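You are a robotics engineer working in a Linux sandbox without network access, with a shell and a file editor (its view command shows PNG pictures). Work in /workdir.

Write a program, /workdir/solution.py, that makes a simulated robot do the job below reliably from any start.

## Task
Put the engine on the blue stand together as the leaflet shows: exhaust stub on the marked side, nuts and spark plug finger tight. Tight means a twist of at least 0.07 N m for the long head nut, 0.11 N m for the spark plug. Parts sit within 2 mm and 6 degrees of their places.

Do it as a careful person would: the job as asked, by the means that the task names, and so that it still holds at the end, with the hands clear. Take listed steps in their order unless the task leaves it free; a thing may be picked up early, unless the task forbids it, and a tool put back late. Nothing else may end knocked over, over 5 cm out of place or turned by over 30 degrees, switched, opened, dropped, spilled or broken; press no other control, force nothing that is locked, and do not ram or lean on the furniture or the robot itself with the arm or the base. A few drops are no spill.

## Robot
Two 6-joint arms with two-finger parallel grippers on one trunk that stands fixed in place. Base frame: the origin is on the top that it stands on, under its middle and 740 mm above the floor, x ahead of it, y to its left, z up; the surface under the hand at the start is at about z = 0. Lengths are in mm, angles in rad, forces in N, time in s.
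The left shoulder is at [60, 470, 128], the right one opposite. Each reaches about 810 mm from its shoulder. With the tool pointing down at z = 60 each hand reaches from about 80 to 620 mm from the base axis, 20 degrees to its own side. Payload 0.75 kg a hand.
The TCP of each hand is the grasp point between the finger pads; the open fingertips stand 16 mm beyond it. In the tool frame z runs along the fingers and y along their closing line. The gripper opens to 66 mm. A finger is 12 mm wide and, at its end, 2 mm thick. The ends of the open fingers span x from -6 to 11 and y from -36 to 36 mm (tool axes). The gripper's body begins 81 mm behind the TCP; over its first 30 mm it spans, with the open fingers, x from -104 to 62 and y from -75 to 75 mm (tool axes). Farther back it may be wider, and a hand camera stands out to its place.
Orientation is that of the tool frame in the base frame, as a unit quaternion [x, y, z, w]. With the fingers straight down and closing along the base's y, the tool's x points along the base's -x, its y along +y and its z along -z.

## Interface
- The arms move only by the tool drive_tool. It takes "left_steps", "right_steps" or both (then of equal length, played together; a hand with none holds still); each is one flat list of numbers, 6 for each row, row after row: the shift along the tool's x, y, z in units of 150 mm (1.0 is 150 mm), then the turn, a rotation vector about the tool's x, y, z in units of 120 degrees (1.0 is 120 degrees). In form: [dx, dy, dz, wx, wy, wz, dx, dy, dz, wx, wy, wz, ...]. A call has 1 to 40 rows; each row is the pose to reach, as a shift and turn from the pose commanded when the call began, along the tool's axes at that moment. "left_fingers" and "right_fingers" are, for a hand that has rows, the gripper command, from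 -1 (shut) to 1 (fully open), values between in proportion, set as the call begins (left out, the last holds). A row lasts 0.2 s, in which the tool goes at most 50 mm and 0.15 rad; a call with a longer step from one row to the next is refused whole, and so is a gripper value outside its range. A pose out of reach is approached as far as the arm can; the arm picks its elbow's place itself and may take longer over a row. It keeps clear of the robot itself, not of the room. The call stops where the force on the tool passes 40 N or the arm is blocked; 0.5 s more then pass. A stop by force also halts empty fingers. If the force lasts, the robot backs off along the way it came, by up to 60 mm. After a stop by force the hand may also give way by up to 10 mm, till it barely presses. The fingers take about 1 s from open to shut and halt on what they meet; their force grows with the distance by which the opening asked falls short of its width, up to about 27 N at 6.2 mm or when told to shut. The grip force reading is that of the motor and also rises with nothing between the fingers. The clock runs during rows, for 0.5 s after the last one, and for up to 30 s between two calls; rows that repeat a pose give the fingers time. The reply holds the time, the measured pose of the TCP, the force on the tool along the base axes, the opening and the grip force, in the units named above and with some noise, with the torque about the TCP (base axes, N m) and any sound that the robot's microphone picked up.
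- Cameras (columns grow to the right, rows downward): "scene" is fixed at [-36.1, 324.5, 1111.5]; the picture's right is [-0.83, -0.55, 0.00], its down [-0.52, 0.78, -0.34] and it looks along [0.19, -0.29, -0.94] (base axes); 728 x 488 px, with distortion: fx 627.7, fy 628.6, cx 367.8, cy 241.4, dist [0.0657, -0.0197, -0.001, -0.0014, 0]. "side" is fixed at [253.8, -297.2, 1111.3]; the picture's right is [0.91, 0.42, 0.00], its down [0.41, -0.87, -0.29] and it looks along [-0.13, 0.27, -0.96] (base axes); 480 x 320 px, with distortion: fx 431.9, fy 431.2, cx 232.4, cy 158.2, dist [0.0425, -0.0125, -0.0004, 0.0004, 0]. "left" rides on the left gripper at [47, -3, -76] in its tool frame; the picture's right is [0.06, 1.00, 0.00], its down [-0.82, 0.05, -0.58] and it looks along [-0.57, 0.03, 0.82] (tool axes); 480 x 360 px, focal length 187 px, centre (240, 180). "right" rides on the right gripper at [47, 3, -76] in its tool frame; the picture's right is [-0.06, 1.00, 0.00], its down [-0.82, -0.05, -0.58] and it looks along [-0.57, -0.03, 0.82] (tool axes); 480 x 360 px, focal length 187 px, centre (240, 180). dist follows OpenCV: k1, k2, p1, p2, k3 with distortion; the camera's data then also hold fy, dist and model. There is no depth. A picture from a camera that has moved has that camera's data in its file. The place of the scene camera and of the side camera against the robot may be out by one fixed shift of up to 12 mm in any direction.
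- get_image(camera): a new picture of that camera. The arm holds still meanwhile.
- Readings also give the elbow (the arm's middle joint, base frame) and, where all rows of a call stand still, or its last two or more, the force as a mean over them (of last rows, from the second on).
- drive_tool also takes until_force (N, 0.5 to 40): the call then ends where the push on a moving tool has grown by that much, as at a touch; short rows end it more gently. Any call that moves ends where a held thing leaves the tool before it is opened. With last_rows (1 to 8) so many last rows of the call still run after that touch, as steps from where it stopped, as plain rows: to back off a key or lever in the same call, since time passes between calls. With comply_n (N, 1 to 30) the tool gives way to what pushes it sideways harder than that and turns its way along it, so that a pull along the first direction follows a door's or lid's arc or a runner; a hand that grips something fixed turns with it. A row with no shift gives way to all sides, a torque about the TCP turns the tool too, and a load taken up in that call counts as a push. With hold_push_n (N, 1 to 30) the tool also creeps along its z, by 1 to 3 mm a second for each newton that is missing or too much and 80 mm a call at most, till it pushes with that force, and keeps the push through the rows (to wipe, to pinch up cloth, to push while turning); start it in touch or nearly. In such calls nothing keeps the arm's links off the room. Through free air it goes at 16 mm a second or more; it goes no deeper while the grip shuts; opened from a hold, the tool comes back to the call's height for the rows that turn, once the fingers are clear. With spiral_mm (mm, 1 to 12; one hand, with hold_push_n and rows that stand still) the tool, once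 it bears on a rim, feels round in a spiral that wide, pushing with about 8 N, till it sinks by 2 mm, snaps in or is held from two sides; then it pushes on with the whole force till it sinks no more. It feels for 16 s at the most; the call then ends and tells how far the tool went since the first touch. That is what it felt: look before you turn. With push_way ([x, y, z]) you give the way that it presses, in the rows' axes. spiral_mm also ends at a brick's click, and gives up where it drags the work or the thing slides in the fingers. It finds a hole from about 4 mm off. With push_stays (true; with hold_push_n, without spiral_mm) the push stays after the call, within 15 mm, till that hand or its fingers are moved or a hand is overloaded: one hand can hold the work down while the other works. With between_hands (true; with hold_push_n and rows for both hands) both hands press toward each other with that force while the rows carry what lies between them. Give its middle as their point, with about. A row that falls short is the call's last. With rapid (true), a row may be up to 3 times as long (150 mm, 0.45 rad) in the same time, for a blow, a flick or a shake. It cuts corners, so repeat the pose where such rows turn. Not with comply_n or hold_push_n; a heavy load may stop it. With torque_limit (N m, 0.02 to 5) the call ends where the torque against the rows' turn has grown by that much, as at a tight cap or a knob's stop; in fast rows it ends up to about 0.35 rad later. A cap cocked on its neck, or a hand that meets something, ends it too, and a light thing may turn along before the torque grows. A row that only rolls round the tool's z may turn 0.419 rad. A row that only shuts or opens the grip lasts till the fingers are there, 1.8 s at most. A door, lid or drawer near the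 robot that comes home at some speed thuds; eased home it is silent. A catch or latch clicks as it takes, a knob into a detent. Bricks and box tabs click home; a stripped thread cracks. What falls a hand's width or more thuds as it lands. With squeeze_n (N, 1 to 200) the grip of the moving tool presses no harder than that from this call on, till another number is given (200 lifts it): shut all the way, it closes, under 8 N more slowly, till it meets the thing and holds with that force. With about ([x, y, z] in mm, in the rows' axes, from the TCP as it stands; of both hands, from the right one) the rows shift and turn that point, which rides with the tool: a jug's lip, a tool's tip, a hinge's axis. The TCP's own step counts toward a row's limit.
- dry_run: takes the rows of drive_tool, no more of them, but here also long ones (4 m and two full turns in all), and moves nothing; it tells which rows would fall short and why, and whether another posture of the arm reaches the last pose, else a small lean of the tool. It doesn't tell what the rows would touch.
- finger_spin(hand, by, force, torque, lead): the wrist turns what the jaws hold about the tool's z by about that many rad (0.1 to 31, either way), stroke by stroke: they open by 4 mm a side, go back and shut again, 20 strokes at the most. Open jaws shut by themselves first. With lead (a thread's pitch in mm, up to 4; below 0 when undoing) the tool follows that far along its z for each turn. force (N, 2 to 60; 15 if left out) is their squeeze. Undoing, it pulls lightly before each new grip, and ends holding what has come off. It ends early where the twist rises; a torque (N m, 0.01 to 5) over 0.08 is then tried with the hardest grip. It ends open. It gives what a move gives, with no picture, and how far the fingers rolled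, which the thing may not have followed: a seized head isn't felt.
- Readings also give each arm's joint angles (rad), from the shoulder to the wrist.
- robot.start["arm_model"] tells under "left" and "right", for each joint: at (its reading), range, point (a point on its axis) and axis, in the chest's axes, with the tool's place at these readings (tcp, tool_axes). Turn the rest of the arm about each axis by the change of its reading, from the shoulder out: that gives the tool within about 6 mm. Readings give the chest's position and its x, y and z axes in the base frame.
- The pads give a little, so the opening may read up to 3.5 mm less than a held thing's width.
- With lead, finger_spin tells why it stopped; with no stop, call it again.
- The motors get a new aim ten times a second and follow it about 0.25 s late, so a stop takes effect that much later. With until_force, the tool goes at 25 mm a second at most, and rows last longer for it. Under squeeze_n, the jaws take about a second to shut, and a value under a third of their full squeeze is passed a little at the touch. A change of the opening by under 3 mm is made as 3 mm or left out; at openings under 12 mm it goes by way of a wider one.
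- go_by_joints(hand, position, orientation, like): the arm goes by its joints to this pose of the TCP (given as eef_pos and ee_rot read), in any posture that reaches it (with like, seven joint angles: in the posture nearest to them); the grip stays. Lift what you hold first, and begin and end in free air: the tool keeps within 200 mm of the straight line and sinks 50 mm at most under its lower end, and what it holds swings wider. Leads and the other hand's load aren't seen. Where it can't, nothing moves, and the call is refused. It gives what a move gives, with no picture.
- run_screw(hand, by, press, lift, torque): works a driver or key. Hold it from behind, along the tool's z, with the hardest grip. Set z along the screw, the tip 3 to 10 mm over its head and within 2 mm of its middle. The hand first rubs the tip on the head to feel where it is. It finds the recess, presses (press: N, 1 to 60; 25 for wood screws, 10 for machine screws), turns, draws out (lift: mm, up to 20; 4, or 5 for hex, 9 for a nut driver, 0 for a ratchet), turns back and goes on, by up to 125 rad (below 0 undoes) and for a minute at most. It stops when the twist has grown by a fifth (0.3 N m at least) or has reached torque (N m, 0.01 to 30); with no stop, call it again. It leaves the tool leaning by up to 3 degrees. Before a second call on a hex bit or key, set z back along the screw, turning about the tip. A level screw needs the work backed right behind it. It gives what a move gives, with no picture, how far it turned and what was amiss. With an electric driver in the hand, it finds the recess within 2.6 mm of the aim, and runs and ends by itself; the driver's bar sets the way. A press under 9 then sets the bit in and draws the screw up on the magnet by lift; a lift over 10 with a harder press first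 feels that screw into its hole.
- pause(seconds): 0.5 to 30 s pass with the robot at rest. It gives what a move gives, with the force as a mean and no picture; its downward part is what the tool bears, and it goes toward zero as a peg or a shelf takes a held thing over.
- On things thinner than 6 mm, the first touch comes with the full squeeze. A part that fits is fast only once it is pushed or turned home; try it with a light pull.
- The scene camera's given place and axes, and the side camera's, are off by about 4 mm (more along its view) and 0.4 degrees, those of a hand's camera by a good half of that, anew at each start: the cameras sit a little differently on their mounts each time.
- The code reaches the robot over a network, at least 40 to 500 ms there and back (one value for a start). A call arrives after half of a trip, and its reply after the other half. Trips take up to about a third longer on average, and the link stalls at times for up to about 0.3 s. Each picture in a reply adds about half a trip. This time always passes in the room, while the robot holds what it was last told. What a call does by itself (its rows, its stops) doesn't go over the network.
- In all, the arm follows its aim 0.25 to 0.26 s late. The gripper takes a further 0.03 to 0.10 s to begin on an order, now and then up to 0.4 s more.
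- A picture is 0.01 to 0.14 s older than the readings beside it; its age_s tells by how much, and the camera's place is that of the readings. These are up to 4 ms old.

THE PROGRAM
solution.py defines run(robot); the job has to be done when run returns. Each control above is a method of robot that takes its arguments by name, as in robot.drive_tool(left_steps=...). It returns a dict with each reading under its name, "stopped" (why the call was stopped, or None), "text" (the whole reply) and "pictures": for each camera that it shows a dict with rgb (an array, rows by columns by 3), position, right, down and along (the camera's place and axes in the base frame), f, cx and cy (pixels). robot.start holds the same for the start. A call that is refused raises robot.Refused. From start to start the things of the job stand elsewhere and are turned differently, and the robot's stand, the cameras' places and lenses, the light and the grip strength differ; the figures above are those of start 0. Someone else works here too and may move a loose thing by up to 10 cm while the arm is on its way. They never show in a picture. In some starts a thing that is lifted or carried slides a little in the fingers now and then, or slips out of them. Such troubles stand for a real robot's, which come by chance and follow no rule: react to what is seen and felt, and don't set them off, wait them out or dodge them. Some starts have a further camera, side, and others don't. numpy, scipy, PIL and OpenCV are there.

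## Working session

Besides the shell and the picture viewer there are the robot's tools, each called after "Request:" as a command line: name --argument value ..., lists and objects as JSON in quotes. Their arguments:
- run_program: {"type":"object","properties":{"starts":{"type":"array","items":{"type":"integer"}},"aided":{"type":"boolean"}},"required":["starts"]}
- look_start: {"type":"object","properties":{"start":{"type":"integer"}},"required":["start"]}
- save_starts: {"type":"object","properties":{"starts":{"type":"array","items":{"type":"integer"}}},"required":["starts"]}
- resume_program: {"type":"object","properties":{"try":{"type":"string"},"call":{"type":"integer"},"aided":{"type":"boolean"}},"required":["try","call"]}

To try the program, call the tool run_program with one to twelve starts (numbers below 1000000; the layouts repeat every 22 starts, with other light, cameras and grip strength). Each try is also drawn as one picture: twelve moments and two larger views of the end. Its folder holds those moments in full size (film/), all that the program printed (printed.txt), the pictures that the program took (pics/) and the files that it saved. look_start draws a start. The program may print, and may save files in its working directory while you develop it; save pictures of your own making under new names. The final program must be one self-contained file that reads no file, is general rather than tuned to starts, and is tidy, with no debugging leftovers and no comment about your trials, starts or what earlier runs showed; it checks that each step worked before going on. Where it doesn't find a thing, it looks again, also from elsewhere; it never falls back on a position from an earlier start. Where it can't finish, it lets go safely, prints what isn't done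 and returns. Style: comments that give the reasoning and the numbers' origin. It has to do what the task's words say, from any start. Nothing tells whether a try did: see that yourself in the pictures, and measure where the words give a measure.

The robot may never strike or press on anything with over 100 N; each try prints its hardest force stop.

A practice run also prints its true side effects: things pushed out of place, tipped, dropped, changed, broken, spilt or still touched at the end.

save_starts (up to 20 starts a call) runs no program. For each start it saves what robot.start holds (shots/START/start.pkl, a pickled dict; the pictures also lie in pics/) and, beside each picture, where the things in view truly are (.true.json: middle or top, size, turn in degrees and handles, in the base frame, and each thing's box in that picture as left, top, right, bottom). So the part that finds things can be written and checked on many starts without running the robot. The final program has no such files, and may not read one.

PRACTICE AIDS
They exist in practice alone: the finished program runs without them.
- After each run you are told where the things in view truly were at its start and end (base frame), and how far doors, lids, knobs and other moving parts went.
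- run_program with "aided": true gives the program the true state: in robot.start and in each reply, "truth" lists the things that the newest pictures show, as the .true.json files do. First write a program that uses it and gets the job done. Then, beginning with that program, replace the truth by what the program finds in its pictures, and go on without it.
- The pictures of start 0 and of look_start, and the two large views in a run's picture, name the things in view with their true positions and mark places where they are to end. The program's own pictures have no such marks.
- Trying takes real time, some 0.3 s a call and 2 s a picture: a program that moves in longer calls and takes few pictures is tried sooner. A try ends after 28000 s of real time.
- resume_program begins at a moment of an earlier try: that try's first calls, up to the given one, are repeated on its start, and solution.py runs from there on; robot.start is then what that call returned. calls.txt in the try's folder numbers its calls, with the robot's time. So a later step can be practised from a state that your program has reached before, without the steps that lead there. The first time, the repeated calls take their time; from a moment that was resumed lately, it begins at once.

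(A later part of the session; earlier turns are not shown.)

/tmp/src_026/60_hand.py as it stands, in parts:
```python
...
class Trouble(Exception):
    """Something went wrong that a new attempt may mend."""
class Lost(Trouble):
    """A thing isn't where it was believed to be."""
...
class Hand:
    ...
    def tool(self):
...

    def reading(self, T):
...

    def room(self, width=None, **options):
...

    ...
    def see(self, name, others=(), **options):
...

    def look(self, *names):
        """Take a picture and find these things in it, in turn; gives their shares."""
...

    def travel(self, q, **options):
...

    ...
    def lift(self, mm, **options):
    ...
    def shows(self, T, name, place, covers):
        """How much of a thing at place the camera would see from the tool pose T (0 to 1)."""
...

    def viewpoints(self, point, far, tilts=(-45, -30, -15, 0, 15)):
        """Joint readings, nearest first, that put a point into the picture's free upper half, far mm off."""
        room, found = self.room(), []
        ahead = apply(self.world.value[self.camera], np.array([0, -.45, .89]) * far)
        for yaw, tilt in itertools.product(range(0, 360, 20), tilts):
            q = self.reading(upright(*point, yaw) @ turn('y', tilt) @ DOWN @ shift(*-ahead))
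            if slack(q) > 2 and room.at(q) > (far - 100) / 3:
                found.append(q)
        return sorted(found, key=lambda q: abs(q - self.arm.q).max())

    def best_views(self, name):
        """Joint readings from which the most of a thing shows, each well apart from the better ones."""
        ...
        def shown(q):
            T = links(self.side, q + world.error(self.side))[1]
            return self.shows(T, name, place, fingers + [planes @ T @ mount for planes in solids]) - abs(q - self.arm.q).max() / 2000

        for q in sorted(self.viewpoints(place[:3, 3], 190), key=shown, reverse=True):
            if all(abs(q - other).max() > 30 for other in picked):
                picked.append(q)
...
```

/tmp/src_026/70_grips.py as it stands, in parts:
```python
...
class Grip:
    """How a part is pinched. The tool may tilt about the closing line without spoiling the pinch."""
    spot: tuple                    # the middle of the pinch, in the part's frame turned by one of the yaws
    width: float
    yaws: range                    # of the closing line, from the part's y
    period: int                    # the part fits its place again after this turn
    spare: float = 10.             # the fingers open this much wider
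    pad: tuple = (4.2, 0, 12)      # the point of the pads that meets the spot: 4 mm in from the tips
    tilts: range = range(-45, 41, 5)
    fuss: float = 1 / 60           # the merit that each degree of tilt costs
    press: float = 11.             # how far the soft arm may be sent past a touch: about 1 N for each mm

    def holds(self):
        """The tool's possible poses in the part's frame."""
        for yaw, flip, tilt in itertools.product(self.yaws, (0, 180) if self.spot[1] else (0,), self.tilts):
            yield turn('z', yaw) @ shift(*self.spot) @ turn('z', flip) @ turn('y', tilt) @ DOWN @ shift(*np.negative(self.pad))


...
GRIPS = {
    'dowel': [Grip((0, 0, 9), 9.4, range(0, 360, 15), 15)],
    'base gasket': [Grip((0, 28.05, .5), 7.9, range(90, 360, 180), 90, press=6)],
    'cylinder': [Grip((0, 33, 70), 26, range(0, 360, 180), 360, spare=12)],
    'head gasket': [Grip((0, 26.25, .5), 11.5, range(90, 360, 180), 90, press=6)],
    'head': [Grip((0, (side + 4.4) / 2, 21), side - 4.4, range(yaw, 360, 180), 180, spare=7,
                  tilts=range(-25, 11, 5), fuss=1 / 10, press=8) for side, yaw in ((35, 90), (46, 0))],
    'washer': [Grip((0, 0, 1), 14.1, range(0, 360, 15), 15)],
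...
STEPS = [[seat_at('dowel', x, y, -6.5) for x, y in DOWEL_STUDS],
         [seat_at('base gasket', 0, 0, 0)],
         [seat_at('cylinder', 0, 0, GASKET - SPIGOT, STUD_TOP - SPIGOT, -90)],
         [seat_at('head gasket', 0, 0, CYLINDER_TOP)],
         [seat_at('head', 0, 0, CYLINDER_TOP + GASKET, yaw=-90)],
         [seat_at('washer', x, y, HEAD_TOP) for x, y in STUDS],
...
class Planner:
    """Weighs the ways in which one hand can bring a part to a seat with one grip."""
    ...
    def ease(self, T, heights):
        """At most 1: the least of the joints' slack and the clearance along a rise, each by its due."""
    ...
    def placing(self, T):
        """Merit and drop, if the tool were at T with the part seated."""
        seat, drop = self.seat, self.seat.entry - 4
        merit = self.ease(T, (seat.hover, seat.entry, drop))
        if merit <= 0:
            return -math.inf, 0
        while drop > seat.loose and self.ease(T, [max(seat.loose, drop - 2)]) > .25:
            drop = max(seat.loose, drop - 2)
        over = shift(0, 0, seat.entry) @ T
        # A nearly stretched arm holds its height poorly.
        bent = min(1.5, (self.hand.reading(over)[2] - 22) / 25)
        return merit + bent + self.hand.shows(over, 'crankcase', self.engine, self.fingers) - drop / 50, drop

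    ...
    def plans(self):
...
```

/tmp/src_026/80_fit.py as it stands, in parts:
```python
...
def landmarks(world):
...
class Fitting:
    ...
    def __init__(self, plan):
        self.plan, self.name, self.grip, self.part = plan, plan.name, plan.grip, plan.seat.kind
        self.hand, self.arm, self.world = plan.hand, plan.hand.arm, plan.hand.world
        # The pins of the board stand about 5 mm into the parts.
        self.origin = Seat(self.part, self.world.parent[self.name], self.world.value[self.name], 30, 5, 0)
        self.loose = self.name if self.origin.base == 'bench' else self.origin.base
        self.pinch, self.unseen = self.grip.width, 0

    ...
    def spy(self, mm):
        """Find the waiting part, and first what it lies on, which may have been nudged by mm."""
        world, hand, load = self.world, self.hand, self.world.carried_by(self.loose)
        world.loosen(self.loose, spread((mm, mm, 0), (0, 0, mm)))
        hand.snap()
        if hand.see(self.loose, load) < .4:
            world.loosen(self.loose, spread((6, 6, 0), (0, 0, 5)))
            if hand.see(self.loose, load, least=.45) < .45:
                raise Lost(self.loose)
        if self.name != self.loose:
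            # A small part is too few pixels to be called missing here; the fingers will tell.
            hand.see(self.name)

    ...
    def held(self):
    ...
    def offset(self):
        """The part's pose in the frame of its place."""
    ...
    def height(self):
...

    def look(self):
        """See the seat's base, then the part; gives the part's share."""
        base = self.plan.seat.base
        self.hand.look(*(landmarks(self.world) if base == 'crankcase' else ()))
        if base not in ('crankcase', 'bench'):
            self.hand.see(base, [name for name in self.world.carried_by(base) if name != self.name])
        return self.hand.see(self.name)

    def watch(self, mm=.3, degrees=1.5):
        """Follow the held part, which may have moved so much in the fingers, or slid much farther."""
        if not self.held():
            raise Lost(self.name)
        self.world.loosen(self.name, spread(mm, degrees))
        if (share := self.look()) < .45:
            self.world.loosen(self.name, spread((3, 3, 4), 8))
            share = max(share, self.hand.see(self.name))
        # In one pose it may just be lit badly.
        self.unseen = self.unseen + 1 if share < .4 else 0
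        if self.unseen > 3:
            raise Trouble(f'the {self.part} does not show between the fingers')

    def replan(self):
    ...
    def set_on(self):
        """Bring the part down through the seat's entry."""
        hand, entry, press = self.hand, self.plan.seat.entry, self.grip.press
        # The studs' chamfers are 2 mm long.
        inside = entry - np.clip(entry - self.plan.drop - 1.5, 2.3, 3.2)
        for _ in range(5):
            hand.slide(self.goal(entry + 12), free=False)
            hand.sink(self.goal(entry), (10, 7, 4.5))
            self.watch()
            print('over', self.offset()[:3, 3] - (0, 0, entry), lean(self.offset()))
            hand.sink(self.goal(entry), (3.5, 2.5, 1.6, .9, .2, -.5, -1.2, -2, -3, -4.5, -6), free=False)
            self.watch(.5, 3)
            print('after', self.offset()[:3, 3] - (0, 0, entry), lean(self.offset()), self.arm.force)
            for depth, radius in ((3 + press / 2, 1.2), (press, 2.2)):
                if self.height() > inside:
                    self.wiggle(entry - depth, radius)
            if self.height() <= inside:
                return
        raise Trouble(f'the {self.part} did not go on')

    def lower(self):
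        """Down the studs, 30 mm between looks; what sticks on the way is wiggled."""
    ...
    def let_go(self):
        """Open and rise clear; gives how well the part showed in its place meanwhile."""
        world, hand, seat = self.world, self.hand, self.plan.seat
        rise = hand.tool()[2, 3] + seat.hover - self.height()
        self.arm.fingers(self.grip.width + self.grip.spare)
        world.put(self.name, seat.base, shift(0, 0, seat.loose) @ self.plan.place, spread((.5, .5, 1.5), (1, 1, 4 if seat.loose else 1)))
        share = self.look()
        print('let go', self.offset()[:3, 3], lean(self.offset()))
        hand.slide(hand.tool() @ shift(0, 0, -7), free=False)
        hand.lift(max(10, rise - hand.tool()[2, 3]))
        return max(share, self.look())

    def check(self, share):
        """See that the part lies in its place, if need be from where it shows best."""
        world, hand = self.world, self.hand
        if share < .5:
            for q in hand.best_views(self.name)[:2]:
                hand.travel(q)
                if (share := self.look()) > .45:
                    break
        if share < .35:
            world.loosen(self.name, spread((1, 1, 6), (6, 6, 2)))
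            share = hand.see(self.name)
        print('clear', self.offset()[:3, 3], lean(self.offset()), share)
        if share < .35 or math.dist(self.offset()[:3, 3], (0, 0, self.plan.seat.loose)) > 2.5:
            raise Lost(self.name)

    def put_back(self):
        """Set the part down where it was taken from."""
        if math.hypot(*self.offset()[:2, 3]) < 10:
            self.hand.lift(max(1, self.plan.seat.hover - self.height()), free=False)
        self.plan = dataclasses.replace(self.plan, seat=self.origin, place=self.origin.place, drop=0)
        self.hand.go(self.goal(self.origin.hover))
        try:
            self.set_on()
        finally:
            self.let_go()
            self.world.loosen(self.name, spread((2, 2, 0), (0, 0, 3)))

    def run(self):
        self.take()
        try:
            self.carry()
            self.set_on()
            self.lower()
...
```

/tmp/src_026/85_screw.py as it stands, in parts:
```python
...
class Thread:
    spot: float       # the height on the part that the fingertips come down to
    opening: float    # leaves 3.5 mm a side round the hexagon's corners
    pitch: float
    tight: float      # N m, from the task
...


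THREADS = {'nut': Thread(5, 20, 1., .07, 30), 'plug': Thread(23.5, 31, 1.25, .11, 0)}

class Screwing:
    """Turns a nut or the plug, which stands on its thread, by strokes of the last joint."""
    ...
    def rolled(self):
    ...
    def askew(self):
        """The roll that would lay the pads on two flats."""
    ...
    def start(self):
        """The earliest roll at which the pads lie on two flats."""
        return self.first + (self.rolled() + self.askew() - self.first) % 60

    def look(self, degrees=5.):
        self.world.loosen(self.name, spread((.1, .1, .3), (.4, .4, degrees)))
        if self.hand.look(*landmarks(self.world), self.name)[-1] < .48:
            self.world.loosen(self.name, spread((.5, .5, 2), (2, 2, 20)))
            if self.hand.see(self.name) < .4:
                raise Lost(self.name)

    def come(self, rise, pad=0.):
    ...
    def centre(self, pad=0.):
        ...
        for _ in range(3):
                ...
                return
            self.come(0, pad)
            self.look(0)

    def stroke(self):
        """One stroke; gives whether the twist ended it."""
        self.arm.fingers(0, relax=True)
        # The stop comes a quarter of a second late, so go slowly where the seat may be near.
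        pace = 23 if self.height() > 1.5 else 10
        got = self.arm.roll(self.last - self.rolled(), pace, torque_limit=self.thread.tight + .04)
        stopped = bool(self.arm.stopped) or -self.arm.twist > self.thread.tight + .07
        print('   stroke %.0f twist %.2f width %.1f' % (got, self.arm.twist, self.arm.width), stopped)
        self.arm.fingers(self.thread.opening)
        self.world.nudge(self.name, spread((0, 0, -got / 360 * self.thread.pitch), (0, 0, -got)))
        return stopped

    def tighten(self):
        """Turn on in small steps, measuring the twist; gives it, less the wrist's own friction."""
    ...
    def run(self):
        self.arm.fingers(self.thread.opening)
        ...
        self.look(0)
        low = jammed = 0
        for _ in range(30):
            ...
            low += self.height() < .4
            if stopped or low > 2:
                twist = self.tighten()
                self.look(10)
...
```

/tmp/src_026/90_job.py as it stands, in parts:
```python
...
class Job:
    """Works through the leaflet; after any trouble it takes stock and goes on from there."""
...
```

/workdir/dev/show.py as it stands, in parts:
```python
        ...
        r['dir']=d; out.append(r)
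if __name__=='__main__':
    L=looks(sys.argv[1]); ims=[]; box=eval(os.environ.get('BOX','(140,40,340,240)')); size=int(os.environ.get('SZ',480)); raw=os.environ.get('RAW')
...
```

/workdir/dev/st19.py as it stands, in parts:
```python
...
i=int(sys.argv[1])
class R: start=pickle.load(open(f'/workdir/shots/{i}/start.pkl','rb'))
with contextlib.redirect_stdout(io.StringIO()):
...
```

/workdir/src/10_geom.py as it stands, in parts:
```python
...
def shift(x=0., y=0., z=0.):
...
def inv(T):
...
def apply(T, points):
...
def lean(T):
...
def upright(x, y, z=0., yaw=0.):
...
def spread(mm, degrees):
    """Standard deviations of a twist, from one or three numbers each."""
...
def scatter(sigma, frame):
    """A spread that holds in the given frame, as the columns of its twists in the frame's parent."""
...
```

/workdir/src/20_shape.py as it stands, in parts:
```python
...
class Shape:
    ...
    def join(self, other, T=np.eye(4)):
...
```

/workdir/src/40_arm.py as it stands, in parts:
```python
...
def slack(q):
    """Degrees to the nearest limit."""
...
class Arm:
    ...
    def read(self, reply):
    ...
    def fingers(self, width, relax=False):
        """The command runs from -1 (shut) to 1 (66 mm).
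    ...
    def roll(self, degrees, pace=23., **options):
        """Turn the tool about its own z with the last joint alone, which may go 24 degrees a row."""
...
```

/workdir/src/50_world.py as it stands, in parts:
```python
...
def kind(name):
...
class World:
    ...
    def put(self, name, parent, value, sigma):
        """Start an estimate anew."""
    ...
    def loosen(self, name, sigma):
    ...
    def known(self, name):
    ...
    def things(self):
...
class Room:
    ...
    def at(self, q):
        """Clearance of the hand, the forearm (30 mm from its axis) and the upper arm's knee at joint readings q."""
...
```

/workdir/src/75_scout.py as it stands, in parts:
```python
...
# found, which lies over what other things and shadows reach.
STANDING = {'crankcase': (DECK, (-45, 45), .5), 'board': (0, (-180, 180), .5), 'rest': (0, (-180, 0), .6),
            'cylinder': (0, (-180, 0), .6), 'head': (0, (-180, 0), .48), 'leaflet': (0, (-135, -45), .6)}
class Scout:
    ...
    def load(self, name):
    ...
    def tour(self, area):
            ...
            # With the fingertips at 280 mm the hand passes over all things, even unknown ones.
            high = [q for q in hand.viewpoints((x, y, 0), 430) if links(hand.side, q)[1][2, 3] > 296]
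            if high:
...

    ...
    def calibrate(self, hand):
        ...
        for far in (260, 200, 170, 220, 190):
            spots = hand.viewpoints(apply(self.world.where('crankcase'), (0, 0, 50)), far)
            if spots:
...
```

```bash
cd /workdir; python3 - <<'EOF'
def sub(f,a,b,n=1):
    s=open(f).read(); assert s.count(a)>=1,(f,a); assert n!=1 or s.count(a)==1,(f,a,s.count(a)); open(f,'w').write(s.replace(a,b))
f='src/80_fit.py'
sub(f,"self.pinch, self.unseen = self.grip.width, 0","self.pinch = self.grip.width")
sub(f,'''        if hand.see(self.loose, load) < .4:
            world.loosen(self.loose, spread((6, 6, 0), (0, 0, 5)))
            if hand.see(self.loose, load, least=.45) < .45:
                raise Lost(self.loose)
''','''        if hand.see(self.loose, load, jump=spread((6, 6, 0), (0, 0, 5))) < .4:
            raise Lost(self.loose)
''')
sub(f,'''    def look(self):
        """See the seat's base, then the part; gives the part's share."""''','''    def look(self, **options):
        """See the seat's base, then the part; gives the part's share."""''')
sub(f,'''        return self.hand.see(self.name)

    def watch''','''        return self.hand.see(self.name, **options)

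    def watch''')
sub(f,'''        self.world.loosen(self.name, spread(mm, degrees))
        if (share := self.look()) < .45:
            self.world.loosen(self.name, spread((3, 3, 4), 8))
            share = max(share, self.hand.see(self.name))
        # In one pose it may just be lit badly.
        self.unseen = self.unseen + 1 if share < .4 else 0
        if self.unseen > 3:
            raise Trouble(f'the {self.part} does not show between the fingers')
''','''        # Between the pads it slides mostly along its own axis, and swings about the closing line (y).
        hold = inv(self.world.value[self.name])
        pinch = upright(*apply(hold, self.grip.pad), math.degrees(math.atan2(-hold[0, 1], hold[1, 1])))
        self.world.loosen(self.name, scatter(spread((.6 * mm, .3 * mm, mm), (degrees / 2, degrees, degrees / 2)), pinch))
        self.look(jump=scatter(spread((1.2, .4, 3.5), (3, 7, 3)), pinch))
''')
sub(f,'''            if self.height() <= inside:
                return
''','''            if self.height() <= inside and math.hypot(*self.offset()[:2, 3]) < 2.5:
                return
''')
sub(f,'''        world, hand = self.world, self.hand
        if share < .5:
            for q in hand.best_views(self.name)[:2]:
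                hand.travel(q)
                if (share := self.look()) > .45:
                    break
        if share < .35:
            world.loosen(self.name, spread((1, 1, 6), (6, 6, 2)))
            share = hand.see(self.name)
        print('clear', self.offset()[:3, 3], lean(self.offset()), share)
        if share < .35 or math.dist(self.offset()[:3, 3], (0, 0, self.plan.seat.loose)) > 2.5:
            raise Lost(self.name)
''','''        seat = self.plan.seat
        for q in self.hand.best_views(self.name)[:3] if share < .45 else ():
            self.hand.travel(q)
            if (share := self.look(jump=spread((.7, .7, 6), (5, 5, 2)))) >= .45:
                break
        print('clear', self.offset()[:3, 3], lean(self.offset()), share)
        # What has gone well down its stud can't have left it, even if it is hidden now.
        if share < .4 and self.lowest > seat.entry - 15 or math.dist(self.offset()[:3, 3], (0, 0, seat.loose)) > 2.5:
            raise Lost(self.name)
''')
sub(f,'''        rise = hand.tool()[2, 3] + seat.hover - self.height()
''','''        self.lowest = self.height()
        rise = hand.tool()[2, 3] + seat.hover - self.lowest
''')
sub(f,"self.pinch = self.grip.width\n","self.pinch, self.lowest = self.grip.width, math.inf\n")
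sub(f,'''            self.set_on()
            self.lower()
        except Trouble:
            if not self.held():
                raise Lost(self.name) from None
            self.put_back()
            raise
''','''            self.set_on()
        except Trouble:
            if not self.held():
                raise Lost(self.name) from None
            self.put_back()
            raise
        # What leaves the fingers now slides down the stud by itself.
        with contextlib.suppress(Lost):
            self.lower()
''')
f='src/60_hand.py'
sub(f,'''    def viewpoints(self, point, far, tilts=(-45, -30, -15, 0, 15)):''','''    def viewpoints(self, point, far, margin, tilts=(-45, -30, -15, 0, 15)):''')
sub(f,"room.at(q) > (far - 100) / 3:","room.at(q) > margin:")
sub(f,'''            return self.shows(T, name, place, fingers + [planes @ T @ mount for planes in solids]) - abs(q - self.arm.q).max() / 2000

        for q in sorted(self.viewpoints(place[:3, 3], 190), key=shown, reverse=True):
''','''            size = 150 / math.dist((T @ mount)[:3, 3], place[:3, 3])
            return size * self.shows(T, name, place, fingers + [planes @ T @ mount for planes in solids]) - abs(q - self.arm.q).max() / 2000

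        spots = [q for far in (150, 190, 240) for q in self.viewpoints(place[:3, 3], far, 20)]
        for q in sorted(spots, key=shown, reverse=True):
''')
f='src/75_scout.py'
sub(f,"hand.viewpoints((x, y, 0), 430)","hand.viewpoints((x, y, 0), 430, 40)")
sub(f,"(0, 0, 50)), far)","(0, 0, 50)), far, (far - 100) / 3)")
f='src/70_grips.py'
sub(f,'''    press: float = 11. ''','''    berth: float = 5.              # the room that the hand keeps on its way down; a light part may fall the rest
    press: float = 11. ''')
sub(f,"360, spare=12)]","360, spare=12, berth=1.6)]")
sub(f,"fuss=1 / 10, press=8)","fuss=1 / 10, berth=1.6, press=8)")
sub(f,'''        while drop > seat.loose and self.ease(T, [max(seat.loose, drop - 2)]) > .25:
            drop = max(seat.loose, drop - 2)
''','''        while drop > seat.loose:
            q = self.hand.reading(shift(0, 0, max(seat.loose, drop - 2)) @ T)
            if slack(q) < .75 or self.room.at(q) < self.grip.berth:
                break
            drop = max(seat.loose, drop - 2)
''')
f='src/85_screw.py'
sub(f,'''        if self.hand.look(*landmarks(self.world), self.name)[-1] < .48:
            self.world.loosen(self.name, spread((.5, .5, 2), (2, 2, 20)))
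            if self.hand.see(self.name) < .4:
                raise Lost(self.name)
''','''        self.hand.look(*landmarks(self.world))
        self.hand.see(self.name, jump=spread((.3, .3, 2), (2, 2, 20)))
''')
sub(f,'''                return
            self.come(0, pad)
            self.look(0)
''','''                return
            if math.hypot(*miss[:2]) > 6:
                # The part may no longer be between the fingers.
                self.hand.lift(25, free=False)
                self.come(22, pad)
                self.look(0)
            self.come(0, pad)
            self.look(0)
''')
sub(f,'''        self.arm.fingers(0, relax=True)
        # The stop comes a quarter of a second late, so go slowly where the seat may be near.
        pace = 23 if self.height() > 1.5 else 10
        got = self.arm.roll(self.last - self.rolled(), pace, torque_limit=self.thread.tight + .04)
''','''        self.arm.fingers(0, relax=True)
        if self.arm.width < self.thread.flats - 3.5:
            raise Lost(self.name)
        # The stop comes a quarter of a second late, so go slowly where the seat may be near. A hard twist
        # would squeeze the hexagon out over the pads' edge; the last of it is left to tighten().
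        pace = 23 if self.height() > 1.5 else 10
        got = self.arm.roll(self.last - self.rolled(), pace, torque_limit=.9 * self.thread.tight)
''')
sub(f,'''    spot: float       # the height''','''    flats: float
    spot: float       # the height''')
sub(f,"Thread(5, 20, 1., .07, 30), 'plug': Thread(23.5,","Thread(11, 5, 20, 1., .07, 30), 'plug': Thread(20.8, 23.5,")
sub(f,'''        """The earliest roll at which the pads lie on two flats."""
        return self.first + (self.rolled() + self.askew() - self.first) % 60''','''        """The earliest roll at which the pads lie on two flats, with 10 degrees in hand for a correction."""
        return self.first + 10 + (self.rolled() + self.askew() - self.first - 10) % 60''')
sub(f,'''            if stopped or low > 2:
''','''            # Well over its seat, one stop may be the wrist's own friction.
            early = (early + 1) * stopped
            if stopped and (self.height() < 1.5 or early > 1) or low > 2:
''')
sub(f,"low = jammed = 0","low = early = jammed = 0")
EOF
cd dev; cat > plans.py <<'EOF'
from dbg import *
import time,io,contextlib
globals().update(load())
SUR=pickle.load(open('/workdir/dev/surveys.pkl','rb'))
def job_of(i):
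    class R: start=pickle.load(open(f'/workdir/shots/{i}/start.pkl','rb'))
    job=Job(R); S=SUR[i%22]
    for k in('parent','value','slot','cov'): setattr(job.world,k,S[k].copy())
    return job
if __name__=='__main__':
  for i in map(int,sys.argv[1:]):
    t0=time.process_time(); job=job_of(i)
    W=job.world; line='%2d '%i+' '.join('MISSING '+n for n in STANDING if not W.known(n))
    for step in STEPS:
        for seat in step:
            waiting=[n for n in W.things() if kind(n)==seat.kind and W.parent[n]!='crankcase']
            P=max((p for h in job.hands.values() for n in waiting for g in GRIPS[seat.kind] for p in Planner(h,n,seat,g).plans()),key=lambda p:p.merit,default=None)
            if P is None: line+=' |%s NONE'%seat.kind[:6]; n=waiting[0]; W.put(n,'crankcase',seat.place,spread(1,1)); job.fitted[seat]=n; continue
            line+=' |%s %s %.1f t%.0f d%.0f'%(seat.kind[:1],P.hand.side[0],P.merit,math.degrees(math.asin(P.hold[2,0])),P.drop)
            W.put(P.name,'crankcase',shift(0,0,seat.loose)@P.place,spread(1,1)); job.fitted[seat]=P.name
            if seat.kind=='dowel':
                bv=P.hand.best_views(P.name); line+=' v%d'%len(bv)
        for seat in step:
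            if seat.kind in THREADS:
                try:
                    s=Screwing(W,job.hands.values(),job.fitted[seat],seat); line+=' |S %s %.0f %d'%(s.hand.side[0],lean(s.slant),s.last-s.first)
                except Trouble: line+=' |S NONE'
                W.put(job.fitted[seat],'crankcase',seat.place,spread(1,1))
    print(line,'%.0fs'%(time.process_time()-t0),flush=True)
EOF
export OMP_NUM_THREADS=1 OPENBLAS_NUM_THREADS=1; (python3 plans.py 0 2 4 6 8 10 12 14 16 18 20 > /tmp/p0.txt 2>&1 &) ; timeout 560 python3 plans.py 1 3 5 7 9 11 13 15 17 19 21 > /tmp/p1.txt 2>&1; cat /tmp/p0.txt /tmp/p1.txt
```

```text
 0  |d r 1.9 t-25 d65 v6 |d r 3.0 t30 d9 v13 |b l 2.5 t-10 d63 |c l 3.6 t-20 d0 |h l 3.2 t-25 d11 |h l 3.8 t-0 d0 |w r 3.3 t-20 d7 |w r 3.6 t10 d7 |w r 3.2 t-20 d7 |w r 3.4 t20 d7 |n r 3.4 t20 d5 |n r 3.6 t10 d5 |n r 3.2 t-25 d5 |n r 3.7 t10 d5 |S l 0 340 |S r 4 340 |S l 2 340 |S r 0 340 |p r 3.3 t-30 d6 |S l 0 340 29s
 2  |d r 2.0 t-20 d63 v5 |d r 3.3 t-20 d9 v14 |b l 1.4 t-30 d89 |c l 3.6 t-20 d0 |h l 3.0 t-35 d11 |h l 3.8 t-0 d0 |w r 3.3 t-20 d7 |w r 3.6 t10 d7 |w r 3.2 t-20 d7 |w r 3.4 t20 d7 |n r 3.4 t20 d5 |n r 3.6 t10 d5 |n r 3.2 t-25 d5 |n r 3.5 t-20 d5 |S l 0 340 |S r 4 340 |S l 2 340 |S r 0 340 |p r 3.3 t-30 d6 |S l 0 340 28s
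 4  |d r 1.4 t-35 d79 v4 |d r 2.7 t-45 d9 v13 |b l 2.0 t-15 d63 |c l 3.6 t-15 d0 |h l 3.3 t-25 d11 |h l 3.9 t-0 d0 |w r 3.2 t20 d7 |w r 3.3 t-25 d7 |w r 3.1 t-25 d7 |w r 3.0 t-35 d7 |n r 3.3 t-25 d5 |n r 3.6 t-15 d5 |n r 3.2 t-30 d5 |n r 3.6 t-15 d5 |S l 0 340 |S l 4 340 |S l 2 340 |S l 2 340 |p r 2.8 t-55 d6 |S l 0 340 20s
 6  |d r 1.7 t-25 d73 v5 |d r 3.4 t15 d11 v10 |b l 2.0 t-20 d81 |c l 3.7 t-15 d0 |h l 3.0 t-35 d11 |h l 4.0 t-0 d0 |w r 3.2 t20 d7 |w r 3.6 t-15 d7 |w r 3.0 t-25 d7 |w r 3.7 t10 d7 |n r 3.2 t25 d5 |n r 3.6 t-15 d5 |n r 3.1 t-25 d5 |n r 3.7 t10 d5 |S l 0 340 |S l 8 340 |S l 2 340 |S l 2 340 |p r 3.4 t-20 d6 |S l 0 340 39s
 8  |d r 2.0 t-20 d63 v6 |d r 3.5 t10 d11 v11 |b l 1.6 t-30 d89 |c l 3.6 t-20 d0 |h l 3.0 t-35 d11 |h l 3.7 t-0 d0 |w r 3.3 t15 d7 |w r 3.6 t10 d7 |w r 3.2 t-20 d7 |w r 3.7 t10 d7 |n r 3.4 t20 d5 |n r 3.6 t10 d5 |n r 3.2 t-25 d5 |n r 3.7 t-10 d5 |S l 0 340 |S r 6 340 |S l 4 340 |S r 0 340 |p r 3.4 t-25 d6 |S l 0 340 40s
10  |d l 2.0 t-35 d57 v9 |d r 3.4 t15 d11 v11 |b l 1.5 t-30 d89 |c l 3.7 t-15 d0 |h l 3.0 t-35 d11 |h l 3.9 t-0 d0 |w r 3.2 t20 d7 |w r 3.6 t-15 d7 |w r 3.0 t-25 d7 |w r 3.7 t10 d7 |n r 3.3 t-25 d5 |n r 3.6 t-15 d5 |n r 3.2 t-30 d5 |n r 3.6 t-15 d5 |S l 0 340 |S l 6 340 |S l 2 340 |S l 0 340 |p r 3.5 t-20 d6 |S l 0 340 36s
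12  |d r 1.8 t-25 d65 v5 |d r 3.3 t20 d11 v11 |b l 1.6 t-30 d89 |c l 3.7 t-15 d0 |h l 2.9 t35 d11 |h l 3.9 t-0 d0 |w r 3.1 t-25 d7 |w r 3.6 t-15 d7 |w r 3.1 t-25 d7 |w r 3.6 t10 d7 |n r 3.2 t-30 d5 |n r 3.6 t-15 d5 |n r 3.2 t-30 d5 |n r 3.6 t-15 d5 |S l 0 340 |S l 4 340 |S l 0 340 |S l 0 340 |p r 3.5 t-20 d6 |S l 0 340 32s
14  |d r 2.4 t-15 d57 v6 |d r 3.5 t-15 d11 v16 |b l 1.6 t-30 d89 |c l 3.4 t25 d0 |h l 2.7 t-45 d13 |h l 2.8 t-0 d0 |w r 3.6 t10 d7 |w r 3.7 t5 d7 |w r 3.4 t-15 d7 |w r 3.4 t-20 d7 |n r 3.5 t-15 d5 |n r 3.7 t5 d5 |n r 3.5 t-15 d5 |n r 3.5 t20 d5 |S l 2 340 |S r 2 340 |S l 6 340 |S r 0 340 |p r 3.2 t-35 d6 |S r 0 340 35s
16  |d r 3.2 t-0 d13 v9 |d r 3.6 t-0 d13 v12 |b l 1.5 t-30 d89 |c r 3.5 t-25 d0 |h l 3.1 t-30 d11 |h l 0.8 t-25 d0 |w r 3.8 t-0 d7 |w r 3.8 t-0 d7 |w r 3.7 t-5 d7 |w r 3.9 t-0 d7 |n r 3.9 t-0 d5 |n r 3.9 t-0 d5 |n r 3.8 t-5 d5 |n r 3.9 t-0 d5 |S r 0 340 |S r 0 340 |S r 0 340 |S r 0 340 |p r 3.7 t-10 d6 |S r 0 340 57s
 1  |d r 1.6 t-45 d55 v5 |d r 2.7 t-45 d9 v11 |b l 2.5 t-10 d63 |c l 3.7 t-15 d0 |h l 3.1 t-30 d11 |h l 4.0 t-0 d0 |w r 3.1 t-25 d7 |w r 3.5 t15 d7 |w r 3.1 t-25 d7 |w r 3.0 t-35 d7 |n r 3.3 t-30 d5 |n r 3.6 t-15 d5 |n r 3.3 t-25 d5 |n r 3.6 t-15 d5 |S l 0 340 |S l 2 340 |S l 0 340 |S l 0 340 |p r 2.9 t-50 d6 |S l 0 340 22s
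 3  |d r 1.8 t20 d71 v6 |d r 3.1 t25 d11 v13 |b l 1.3 t-25 d85 |c l 3.6 t-20 d0 |h l 2.8 t-40 d13 |h l 3.7 t-0 d0 |w r 3.3 t-20 d7 |w r 3.6 t-15 d7 |w r 3.2 t-20 d7 |w r 3.7 t10 d7 |n r 3.3 t20 d5 |n r 3.6 t-15 d5 |n r 3.2 t-25 d5 |n r 3.7 t-10 d5 |S l 0 340 |S r 6 340 |S l 4 340 |S r 0 340 |p r 3.2 t-35 d6 |S l 0 340 28s
 5  |d r 1.8 t-20 d63 v5 |d r 3.5 t15 d11 v12 |b l 2.5 t-10 d63 |c l 3.7 t-15 d0 |h l 3.3 t-25 d11 |h l 4.0 t-0 d0 |w r 3.2 t20 d7 |w r 3.6 t-15 d7 |w r 3.1 t-25 d7 |w r 3.7 t10 d7 |n r 3.3 t-25 d5 |n r 3.6 t-15 d5 |n r 3.2 t25 d5 |n r 3.6 t10 d5 |S l 0 340 |S l 6 340 |S l 2 340 |S l 2 340 |p r 3.5 t-20 d6 |S l 0 340 32s
 7  |d r 2.0 t-20 d63 v7 |d r 3.2 t-25 d9 v15 |b l 2.3 t-15 d63 |c l 3.6 t-20 d0 |h l 3.2 t-30 d11 |h l 3.7 t-0 d0 |w r 3.3 t15 d7 |w r 3.6 t-10 d7 |w r 3.2 t-20 d7 |w r 3.4 t20 d7 |n r 3.4 t20 d5 |n r 3.7 t-10 d5 |n r 3.3 t-25 d5 |n r 3.6 t-15 d5 |S l 0 340 |S r 4 340 |S l 2 340 |S r 0 340 |p r 3.3 t-30 d6 |S l 0 340 32s
 9  |d r 1.8 t20 d71 v6 |d r 3.2 t-25 d9 v13 |b l 2.4 t-15 d63 |c l 3.6 t-20 d0 |h l 3.0 t-30 d11 |h l 3.8 t-0 d0 |w r 3.3 t-20 d7 |w r 3.6 t10 d7 |w r 3.2 t-20 d7 |w r 3.3 t-25 d7 |n r 3.4 t20 d5 |n r 3.6 t10 d5 |n r 3.2 t-25 d5 |n r 3.5 t20 d5 |S l 0 340 |S r 6 340 |S l 4 340 |S r 0 340 |p r 3.2 t-35 d6 |S l 0 340 28s
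11  |d r 2.0 t-20 d61 v6 |d r 3.5 t15 d11 v14 |b l 2.7 t-0 d63 |c l 3.6 t-20 d0 |h l 3.3 t-25 d11 |h l 3.8 t-0 d0 |w r 3.3 t20 d7 |w r 3.6 t10 d7 |w r 3.2 t-20 d7 |w r 3.7 t10 d7 |n r 3.3 t-25 d5 |n r 3.7 t10 d5 |n r 3.3 t-25 d5 |n r 3.7 t10 d5 |S l 0 340 |S r 2 340 |S l 0 340 |S r 2 340 |p r 3.5 t-20 d6 |S l 0 340 40s
13  |d r 1.9 t-20 d63 v5 |d r 3.3 t20 d11 v11 |b l 1.3 t-30 d89 |c l 3.6 t-20 d0 |h l 2.7 t-45 d13 |h l 3.8 t-0 d0 |w r 3.3 t-20 d7 |w r 3.6 t-15 d7 |w r 3.1 t20 d7 |w r 3.7 t10 d7 |n r 3.4 t-25 d5 |n r 3.6 t-15 d5 |n r 3.3 t-25 d5 |n r 3.7 t10 d5 |S l 0 340 |S r 6 340 |S l 4 340 |S r 0 340 |p r 3.5 t-20 d6 |S l 0 340 31s
15  |d r 2.0 t20 d65 v6 |d r 3.5 t15 d11 v13 |b l 1.9 t-20 d81 |c l 3.6 t-20 d0 |h l 2.8 t-40 d13 |h l 3.9 t-0 d0 |w r 3.3 t20 d7 |w r 3.6 t10 d7 |w r 3.2 t-20 d7 |w r 3.7 t10 d7 |n r 3.3 t-25 d5 |n r 3.7 t10 d5 |n r 3.3 t-25 d5 |n r 3.7 t10 d5 |S l 0 340 |S r 2 340 |S l 0 340 |S r 2 340 |p r 3.5 t-20 d6 |S l 0 340 35s
17  |d r 2.1 t-20 d61 v7 |d r 3.4 t15 d11 v13 |b l 1.9 t-20 d81 |c l 3.6 t-20 d0 |h l 3.3 t-25 d11 |h l 3.7 t-0 d0 |w r 3.2 t20 d7 |w r 3.6 t10 d7 |w r 3.1 t-20 d7 |w r 3.1 t-30 d7 |n r 3.3 t20 d5 |n r 3.7 t10 d5 |n r 3.3 t20 d5 |n r 3.3 t30 d5 |S l 0 340 |S r 2 340 |S l 0 340 |S r 2 340 |p r 3.0 t-45 d6 |S l 0 340 25s
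19  |d r 1.2 t40 d55 v4 |d r 2.7 t-45 d9 v8 |b l 0.8 t-35 d93 |c l 3.1 t40 d2 |h l 1.8 t-45 d13 |h l 1.1 t-20 d0 |w r 3.1 t25 d7 |w r 3.1 t-30 d7 |w r 2.7 t-35 d7 |w r 2.7 t-45 d7 |n r 3.6 t-15 d5 |n r 3.4 t-25 d5 |n r 3.2 t-30 d5 |n r 3.3 t-35 d5 |S r 6 340 |S r 16 340 |S r 20 340 |S r 4 340 |p r 2.3 t-55 d6 |S r 12 340 13s
21  |d r 1.9 t-20 d63 v5 |d r 3.5 t15 d11 v12 |b l 1.4 t-35 d91 |c l 3.6 t-20 d0 |h l 3.0 t-35 d11 |h l 3.9 t-0 d0 |w r 3.3 t20 d7 |w r 3.6 t10 d7 |w r 3.1 t-20 d7 |w r 3.7 t10 d7 |n r 3.3 t20 d5 |n r 3.6 t-15 d5 |n r 3.2 t-25 d5 |n r 3.7 t10 d5 |S l 0 340 |S r 4 340 |S l 2 340 |S r 2 340 |p r 3.5 t-20 d6 |S l 0 340 34s
```

```bash
cd /workdir; cat /tmp/p0.txt | tail -2; python3 dev/build.py dev/full.py; cd dev; timeout 550 python3 off2.py 4 > /tmp/o4.txt 2>&1; grep -v "^   #" /tmp/o4.txt | grep -i "trouble\|could\|Traceback\|Error\|together\|Not done\|^calls" | head; tail -5 /tmp/o4.txt
```

```text
14  |d r 2.4 t-15 d57 v6 |d r 3.5 t-15 d11 v16 |b l 1.6 t-30 d89 |c l 3.4 t25 d0 |h l 2.7 t-45 d13 |h l 2.8 t-0 d0 |w r 3.6 t10 d7 |w r 3.7 t5 d7 |w r 3.4 t-15 d7 |w r 3.4 t-20 d7 |n r 3.5 t-15 d5 |n r 3.7 t5 d5 |n r 3.5 t-15 d5 |n r 3.5 t20 d5 |S l 2 340 |S r 2 340 |S l 6 340 |S r 0 340 |p r 3.2 t-35 d6 |S r 0 340 35s
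16  |d r 3.2 t-0 d13 v9 |d r 3.6 t-0 d13 v12 |b l 1.5 t-30 d89 |c r 3.5 t-25 d0 |h l 3.1 t-30 d11 |h l 0.8 t-25 d0 |w r 3.8 t-0 d7 |w r 3.8 t-0 d7 |w r 3.7 t-5 d7 |w r 3.9 t-0 d7 |n r 3.9 t-0 d5 |n r 3.9 t-0 d5 |n r 3.8 t-5 d5 |n r 3.9 t-0 d5 |S r 0 340 |S r 0 340 |S r 0 340 |S r 0 340 |p r 3.7 t-10 d6 |S r 0 340 57s
The engine is together.
calls 732 robot s 0.0 real s 55 cpu 55 rss 222
   twist 0.200 height -2.04
   #731 t0 l n9 by [-1.92 -2.93 34.81] miss [ 0.   -0.05 -0.1 ] dq [-0.    0.02 -0.01  0.01  0.    0.  ] F [ 0.8  0.6 -0.3]
   #732 t0 l n17 by [104.46 442.6   53.23] miss [ 0.93  0.24 -1.48] dq [ 0.02  0.32  0.02 -0.1   0.04 -0.  ] F [ 0.8  0.6 -0.3]
The engine is together.
calls 732 robot s 0.0 real s 55 cpu 55 rss 222
```

Request:
run_program --starts '[10,13,15,16,17,18,20,21,41,28,45,34]'

```text
start 10: the program ran to its end; ended at 1583 s after 867 calls; force stops 0; side effects: none; picture: runs/027_start10/film.png
truly, at the start (base frame, mm): dowel sleeve middle [267.0, -147.0, 20.0], turned -129.0 degrees; dowel sleeve middle [236.0, -185.0, 20.0], turned -129.0 degrees; base gasket middle [26.0, 317.0, 22.0], turned -95.0 degrees; cylinder middle [246.0, 240.0, 39.0], turned -56.0 degrees; head gasket middle [17.0, 213.0, 22.0], turned -95.0 degrees; cylinder head middle [209.0, 365.0, 11.0], turned -87.0 degrees; head washer middle [306.0, -178.0, 22.0], turned -129.0 degrees; head washer middle [274.0, -217.0, 22.0], turned -129.0 degrees; head washer middle [243.0, -256.0, 22.0], turned -129.0 degrees; head washer middle [211.0, -294.0, 22.0], turned -129.0 degrees; long head nut middle [345.0, -210.0, 22.0], turned -129.0 degrees; long head nut middle [313.0, -248.0, 22.0], turned -129.0 degrees; long head nut middle [282.0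, -287.0, 22.0], turned -129.0 degrees; long head nut middle [250.0, -326.0, 22.0], turned -129.0 degrees; spark plug middle [182.0, -251.0, 52.0], turned -129.0 degrees; engine leaflet middle [466.0, 364.0, 133.0], turned -79.0 degrees
truly, at the end (base frame, mm): cylinder middle [195.0, 20.0, 148.0], turned -91.0 degrees; cylinder head middle [200.0, 20.0, 199.0], turned -90.0 degrees; head washer middle [224.0, 44.0, 211.0], turned -115.0 degrees; head washer middle [176.0, -4.0, 211.0], turned -69.0 degrees; head washer middle [224.0, -4.0, 211.0], turned 22.0 degrees; long head nut middle [224.0, 44.0, 221.0], turned -15.0 degrees; long head nut middle [176.0, -4.0, 221.0], turned -48.0 degrees; long head nut middle [176.0, 44.0, 221.0], turned 12.0 degrees; long head nut middle [224.0, -4.0, 221.0], turned -144.0 degrees; spark plug middle [200.0, 20.0, 234.0], turned 14.0 degrees; engine leaflet middle [466.0, 364.0, 133.0], turned -79.0 degrees; engine parts board middle [258.0, -243.0, 14.0], turned -130.0 degrees
2  0.    0.03 -0.07]
   #845 see l plug 10 0.63 moved [-0.11  0.18 -0.13 -0.49 -0.2  -0.85]
   #847 see l crankcase 0.73 moved [-0.17 -0.63  0.02 -0.1   0.01 -0.04]
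   #847 see l cylinder 0.00 moved [0. 0. 0. 0. 0. 0.]
   #847 see l head 0.66 moved [-0.16  0.28  0.07  0.   -0.   -0.01]
   #847 see l plug 10 0.68 moved [ 0.14 -0.1  -0.22  0.23  0.31  0.72]
   centre [-2.78 -0.17  1.28] askew -1.0 height 0.55
   #848 t1557 l n1 by [ 0.71  2.67 -1.28] miss [ 1.09  0.13 -2.22] dq [-0.06 -0.01  0.44 -0.16 -0.38  0.99] F [ 1.3 -5.3  1.4]
   #849 see l crankcase 0.77 moved [-0.04  0.05 -0.    0.01  0.   -0.01]
   #849 see l cylinder 0.00 moved [0. 0. 0. 0. 0. 0.]
   #849 see l head 0.68 moved [ 0.02 -0.06 -0.09 -0.01  0.01 -0.03]
   #849 see l plug 10 0.67 moved [ 0.06 -0.06  0.07  0.16 -0.06 -0.15]
   centre [ 0.41  1.17 -2.21] askew 1.4 height 0.62
   #850 t1559 l n1 by [-1.1  -0.19  2.2 ] miss [-2.9  -0.51 -0.5 ] dq [ 0.34  0.04  0.03  0.04  0.11 -0.1 ] F [-0.8  4.4 -2.1]
   #851 see l crankcase 0.77 moved [-0.02  0.04 -0.01  0.01  0.   -0.01]
   #851 see l cylinder 0.00 moved [0. 0. 0. 0. 0. 0.]
   #851 see l head 0.66 moved [-0.1   0.12  0.13  0.01 -0.   -0.01]
   #851 see l plug 10 0.60 moved [ 0.01 -0.01  0.04 -0.13 -0.01 -0.02]
   centre [-1.26 -2.81 -0.65] askew -0.5 height 0.64
   #852 t1561 l n1 by [2.95 0.69 0.65] miss [2.85 0.01 0.55] dq [-0.39  0.04 -0.18  0.13 -0.1   0.3 ] F [ 0.9 -1.  -0.5]
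   #853 see l crankcase 0.84 moved [ 0.    0.09 -0.02  0.02 -0.   -0.  ]
   #853 see l cylinder 0.00 moved [0. 0. 0. 0. 0. 0.]
   #853 see l head 0.70 moved [ 0.09 -0.04 -0.12 -0.01  0.    0.  ]
   #853 see l plug 10 0.67 moved [ 0.06 -0.06  0.04  0.1   0.1  -0.02]
   #859 t1568 l fingers 0.0 -> 19.7 force 32.9 moved [-3.2 -0.7  0.2]
   tighten idle 0.060 [0.13 0.15 0.19 0.34] 19.7
   #864 t1574 l fingers 31.0 -> 30.7 force 0.2 moved [ 0.9 -1.4 -0.2]
   #865 see l crankcase 0.82 moved [-0.06 -0.19  0.08 -0.04  0.   -0.02]
   #865 see l cylinder 0.00 moved [0. 0. 0. 0. 0. 0.]
   #865 see l head 0.71 moved [-0.03  0.11 -0.07  0.    0.01  0.01]
   #865 see l plug 10 0.64 moved [-0.   -0.02  0.05 -0.05 -0.12 -0.69]
   twist 0.203 height 0.73
   #866 t1578 l n8 by [-2.09 -2.19 29.79] miss [-0.41 -1.81  0.71] dq [ 0.08  0.98 -1.81  0.08  1.08  0.2 ] F [-1.7  6.  -3.2]
   #867 t1583 l n17 by [ 99.5 452.2  50.2] miss [-1.7 -1.7  0.8] dq [ 1.16 -0.18  0.   -0.95  0.31  0.85] F [ 2.4 -0.9  2. ]
The engine is together.
calls 867 robot s 1582.7 real s 3027 cpu 276 rss 223

start 13: the program ran to its end; ended at 1342 s after 829 calls; force stops 0; side effects: none; picture: runs/027_start13/film.png
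truly, at the start (base frame, mm): base gasket middle [38.0, 212.0, 22.0], turned -92.0 degrees; cylinder middle [200.0, 222.0, 39.0], turned -76.0 degrees; head gasket middle [34.0, 108.0, 22.0], turned -92.0 degrees; cylinder head middle [214.0, 356.0, 11.0], turned -83.0 degrees; head washer middle [153.0, -105.0, 22.0], turned -84.0 degrees; head washer middle [159.0, -155.0, 22.0], turned -84.0 degrees; head washer middle [164.0, -205.0, 22.0], turned -84.0 degrees; head washer middle [170.0, -254.0, 22.0], turned -84.0 degrees; long head nut middle [203.0, -100.0, 22.0], turned -84.0 degrees; long head nut middle [208.0, -149.0, 22.0], turned -84.0 degrees; long head nut middle [214.0, -199.0, 22.0], turned -84.0 degrees; long head nut middle [220.0, -249.0, 22.0], turned -84.0 degrees; spark plug middle [119.0, -245.0, 52.0], turned -84.0 degrees; engine leaflet middle [420.0, 327.0, 133.0], turned -78.0 degrees; engine parts board middle [166.0, -179.0, 14.0], turned -84.0 degrees
truly, at the end (base frame, mm): cylinder middle [195.0, 20.0, 148.0], turned -90.0 degrees; cylinder head middle [200.0, 20.0, 199.0], turned -90.0 degrees; head washer middle [224.0, -4.0, 211.0], turned 117.0 degrees; head washer middle [224.0, 44.0, 211.0], turned -165.0 degrees; head washer middle [176.0, -3.0, 211.0], turned -114.0 degrees; head washer middle [176.0, 44.0, 211.0], turned -166.0 degrees; long head nut middle [176.0, -4.0, 221.0], turned -173.0 degrees; long head nut middle [224.0, 44.0, 221.0], turned -103.0 degrees; long head nut middle [176.0, 44.0, 221.0], turned 155.0 degrees; long head nut middle [224.0, -4.0, 221.0], turned 153.0 degrees; spark plug middle [200.0, 20.0, 234.0], turned -121.0 degrees; engine leaflet middle [420.0, 327.0, 133.0], turned -78.0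 degrees; engine parts board middle [163.0, -182.0, 14.0], turned -83.0 degrees
17  0.02  0.02 -0.06]
   #807 see l plug 10 0.66 moved [-0.15  0.22 -0.   -0.25 -0.34  2.14]
   #809 see l crankcase 0.77 moved [-0.42 -0.23  0.07 -0.04  0.05 -0.05]
   #809 see l cylinder 0.00 moved [0. 0. 0. 0. 0. 0.]
   #809 see l head 0.71 moved [-0.03  0.15 -0.1   0.    0.01 -0.1 ]
   #809 see l plug 10 0.67 moved [ 0.04 -0.02 -0.1   0.19  0.13 -1.08]
   centre [-3.32  1.11  2.68] askew 0.8 height 0.53
   #810 t1320 l n2 by [ 0.46  3.4  -2.69] miss [ 1.64 -0.2  -2.21] dq [-0.22  0.26  0.02  0.08 -0.07  0.95] F [ 1.1 -5.4  2.9]
   #811 see l crankcase 0.82 moved [-0.16 -0.07  0.04 -0.02  0.03 -0.01]
   #811 see l cylinder 0.00 moved [0. 0. 0. 0. 0. 0.]
   #811 see l head 0.73 moved [-0.01  0.03 -0.13 -0.    0.01 -0.01]
   #811 see l plug 10 0.64 moved [ 0.02 -0.05  0.04  0.02  0.11 -0.23]
   centre [ 0.63  1.72 -2.18] askew 1.6 height 0.58
   #812 t1321 l n1 by [-1.74  0.12  2.17] miss [-2.66  0.98 -1.97] dq [ 0.34  0.22  0.04 -0.15  0.59 -0.07] F [ 0.7 -1.5 -0.6]
   #813 see l crankcase 0.78 moved [ 0.08 -0.01  0.01 -0.   -0.02  0.  ]
   #813 see l cylinder 0.00 moved [0. 0. 0. 0. 0. 0.]
   #813 see l head 0.69 moved [-0.01 -0.01 -0.07 -0.    0.01 -0.03]
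   #813 see l plug 10 0.66 moved [ 0.01 -0.03 -0.03  0.13  0.09  0.02]
   centre [-0.16 -2.91 -1.96] askew -0.6 height 0.56
   #814 t1323 l n1 by [ 2.61 -0.95  1.9 ] miss [1.89 0.75 1.6 ] dq [-0.33 -0.23  0.06  0.19 -0.13 -0.19] F [ 1.1 -4.   1.4]
   #815 see l crankcase 0.80 moved [-0.01  0.03 -0.01  0.01  0.   -0.01]
   #815 see l cylinder 0.00 moved [0. 0. 0. 0. 0. 0.]
   #815 see l head 0.73 moved [-0.02  0.05 -0.05  0.    0.01 -0.03]
   #815 see l plug 10 0.63 moved [-0.01  0.    0.08 -0.1  -0.03 -0.03]
   #821 t1330 l fingers 0.0 -> 19.7 force 32.5 moved [-1.   0.6 -0. ]
   tighten idle 0.033 [0.2  0.2  0.23 0.35] 19.6
   #826 t1334 l fingers 31.0 -> 30.6 force 0.1 moved [-0.2 -0.4 -0. ]
   #827 see l crankcase 0.79 moved [-0.1   0.01  0.    0.    0.01 -0.02]
   #827 see l cylinder 0.00 moved [0. 0. 0. 0. 0. 0.]
   #827 see l head 0.71 moved [-0.01  0.06 -0.05  0.    0.   -0.03]
   #827 see l plug 10 0.63 moved [ 0.01 -0.02  0.    0.09  0.   -0.22]
   twist 0.243 height 0.65
   #828 t1338 l n9 by [-2.67 -5.09 32.35] miss [-0.13  0.09  0.95] dq [ 0.04 -0.05 -0.12 -0.08  0.06  0.13] F [-1.7  5.8 -3.6]
   #829 t1342 l n17 by [101.6 450.6  52.2] miss [-5.9  0.3 -1.6] dq [ 0.22 -1.16  1.3  -0.36 -0.14  0.22] F [2.  0.  1.5]
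The engine is together.
calls 829 robot s 1342.0 real s 2622 cpu 264 rss 223

start 15: the program ran to its end; ended at 1267 s after 700 calls; force stops 0; side effects: none; picture: runs/027_start15/film.png
truly, at the start (base frame, mm): base gasket middle [38.0, 302.0, 22.0], turned -104.0 degrees; cylinder middle [195.0, 232.0, 39.0], turned -67.0 degrees; head gasket middle [12.0, 201.0, 22.0], turned -104.0 degrees; cylinder head middle [269.0, 340.0, 11.0], turned -94.0 degrees; head washer middle [197.0, -157.0, 22.0], turned -83.0 degrees; head washer middle [203.0, -207.0, 22.0], turned -83.0 degrees; head washer middle [209.0, -257.0, 22.0], turned -83.0 degrees; head washer middle [215.0, -306.0, 22.0], turned -83.0 degrees; long head nut middle [247.0, -152.0, 22.0], turned -83.0 degrees; long head nut middle [253.0, -201.0, 22.0], turned -83.0 degrees; long head nut middle [259.0, -251.0, 22.0], turned -83.0 degrees; long head nut middle [264.0, -301.0, 22.0], turned -83.0 degrees; spark plug middle [163.0, -297.0, 52.0], turned -83.0 degrees; engine leaflet middle [471.0, 314.0, 133.0], turned -84.0 degrees; engine parts board middle [211.0, -231.0, 14.0], turned -83.0 degrees
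truly, at the end (base frame, mm): cylinder middle [195.0, 20.0, 148.0], turned -90.0 degrees; cylinder head middle [201.0, 20.0, 199.0], turned -90.0 degrees; head washer middle [224.0, 44.0, 211.0], turned -113.0 degrees; head washer middle [176.0, -3.0, 211.0], turned -69.0 degrees; head washer middle [176.0, 44.0, 211.0], turned -75.0 degrees; head washer middle [224.0, -4.0, 211.0], turned 180.0 degrees; long head nut middle [224.0, 44.0, 221.0], turned 165.0 degrees; long head nut middle [176.0, -4.0, 221.0], turned -167.0 degrees; long head nut middle [176.0, 44.0, 221.0], turned 169.0 degrees; long head nut middle [225.0, -66.0, 6.0], turned 25.0 degrees; spark plug middle [160.0, -301.0, 52.0], turned -82.0 degrees; engine leaflet middle [471.0, 314.0, 133.0], turned -84.0 degrees; engine parts board middle [205.0, -234.0, 14.0], turned -82.0 degrees
e held thing left the tool; the commanded pose is now the measured one | 
   #686 t1253 l fingers 0.0 -> 0.0 force 25.7 moved [-0.8 -0.4  1.8]
Could not tighten a nut: the nut is not where it was.
== trouble Lost('the nut is not where it was') call 686   File "solution.py", line 1797, in screw
    screwing.run()
    ~~~~~~~~~~~~^^
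  File "solution.py", line 1736, in run
    stopped = self.stroke()
  File "solution.py", line 1694, in stroke
    raise Lost(self.name)

   #689 t1255 l fingers 20.0 -> 19.9 force 0.0 moved [-0.1  0.  -0.2]
   #690 t1257 l n4 by [ 0.14 -0.1  30.17] miss [ 0.46 -0.1  -1.87] dq [-0.09  0.32 -0.2   0.12  0.22 -0.18] F [-2.1  6.4 -4.6]
== mark fit nut 13 call 690 t 1257.0 real 2271 cpu 234 15:03:18
Could not put on a nut: no hand reaches both the nut and its place.
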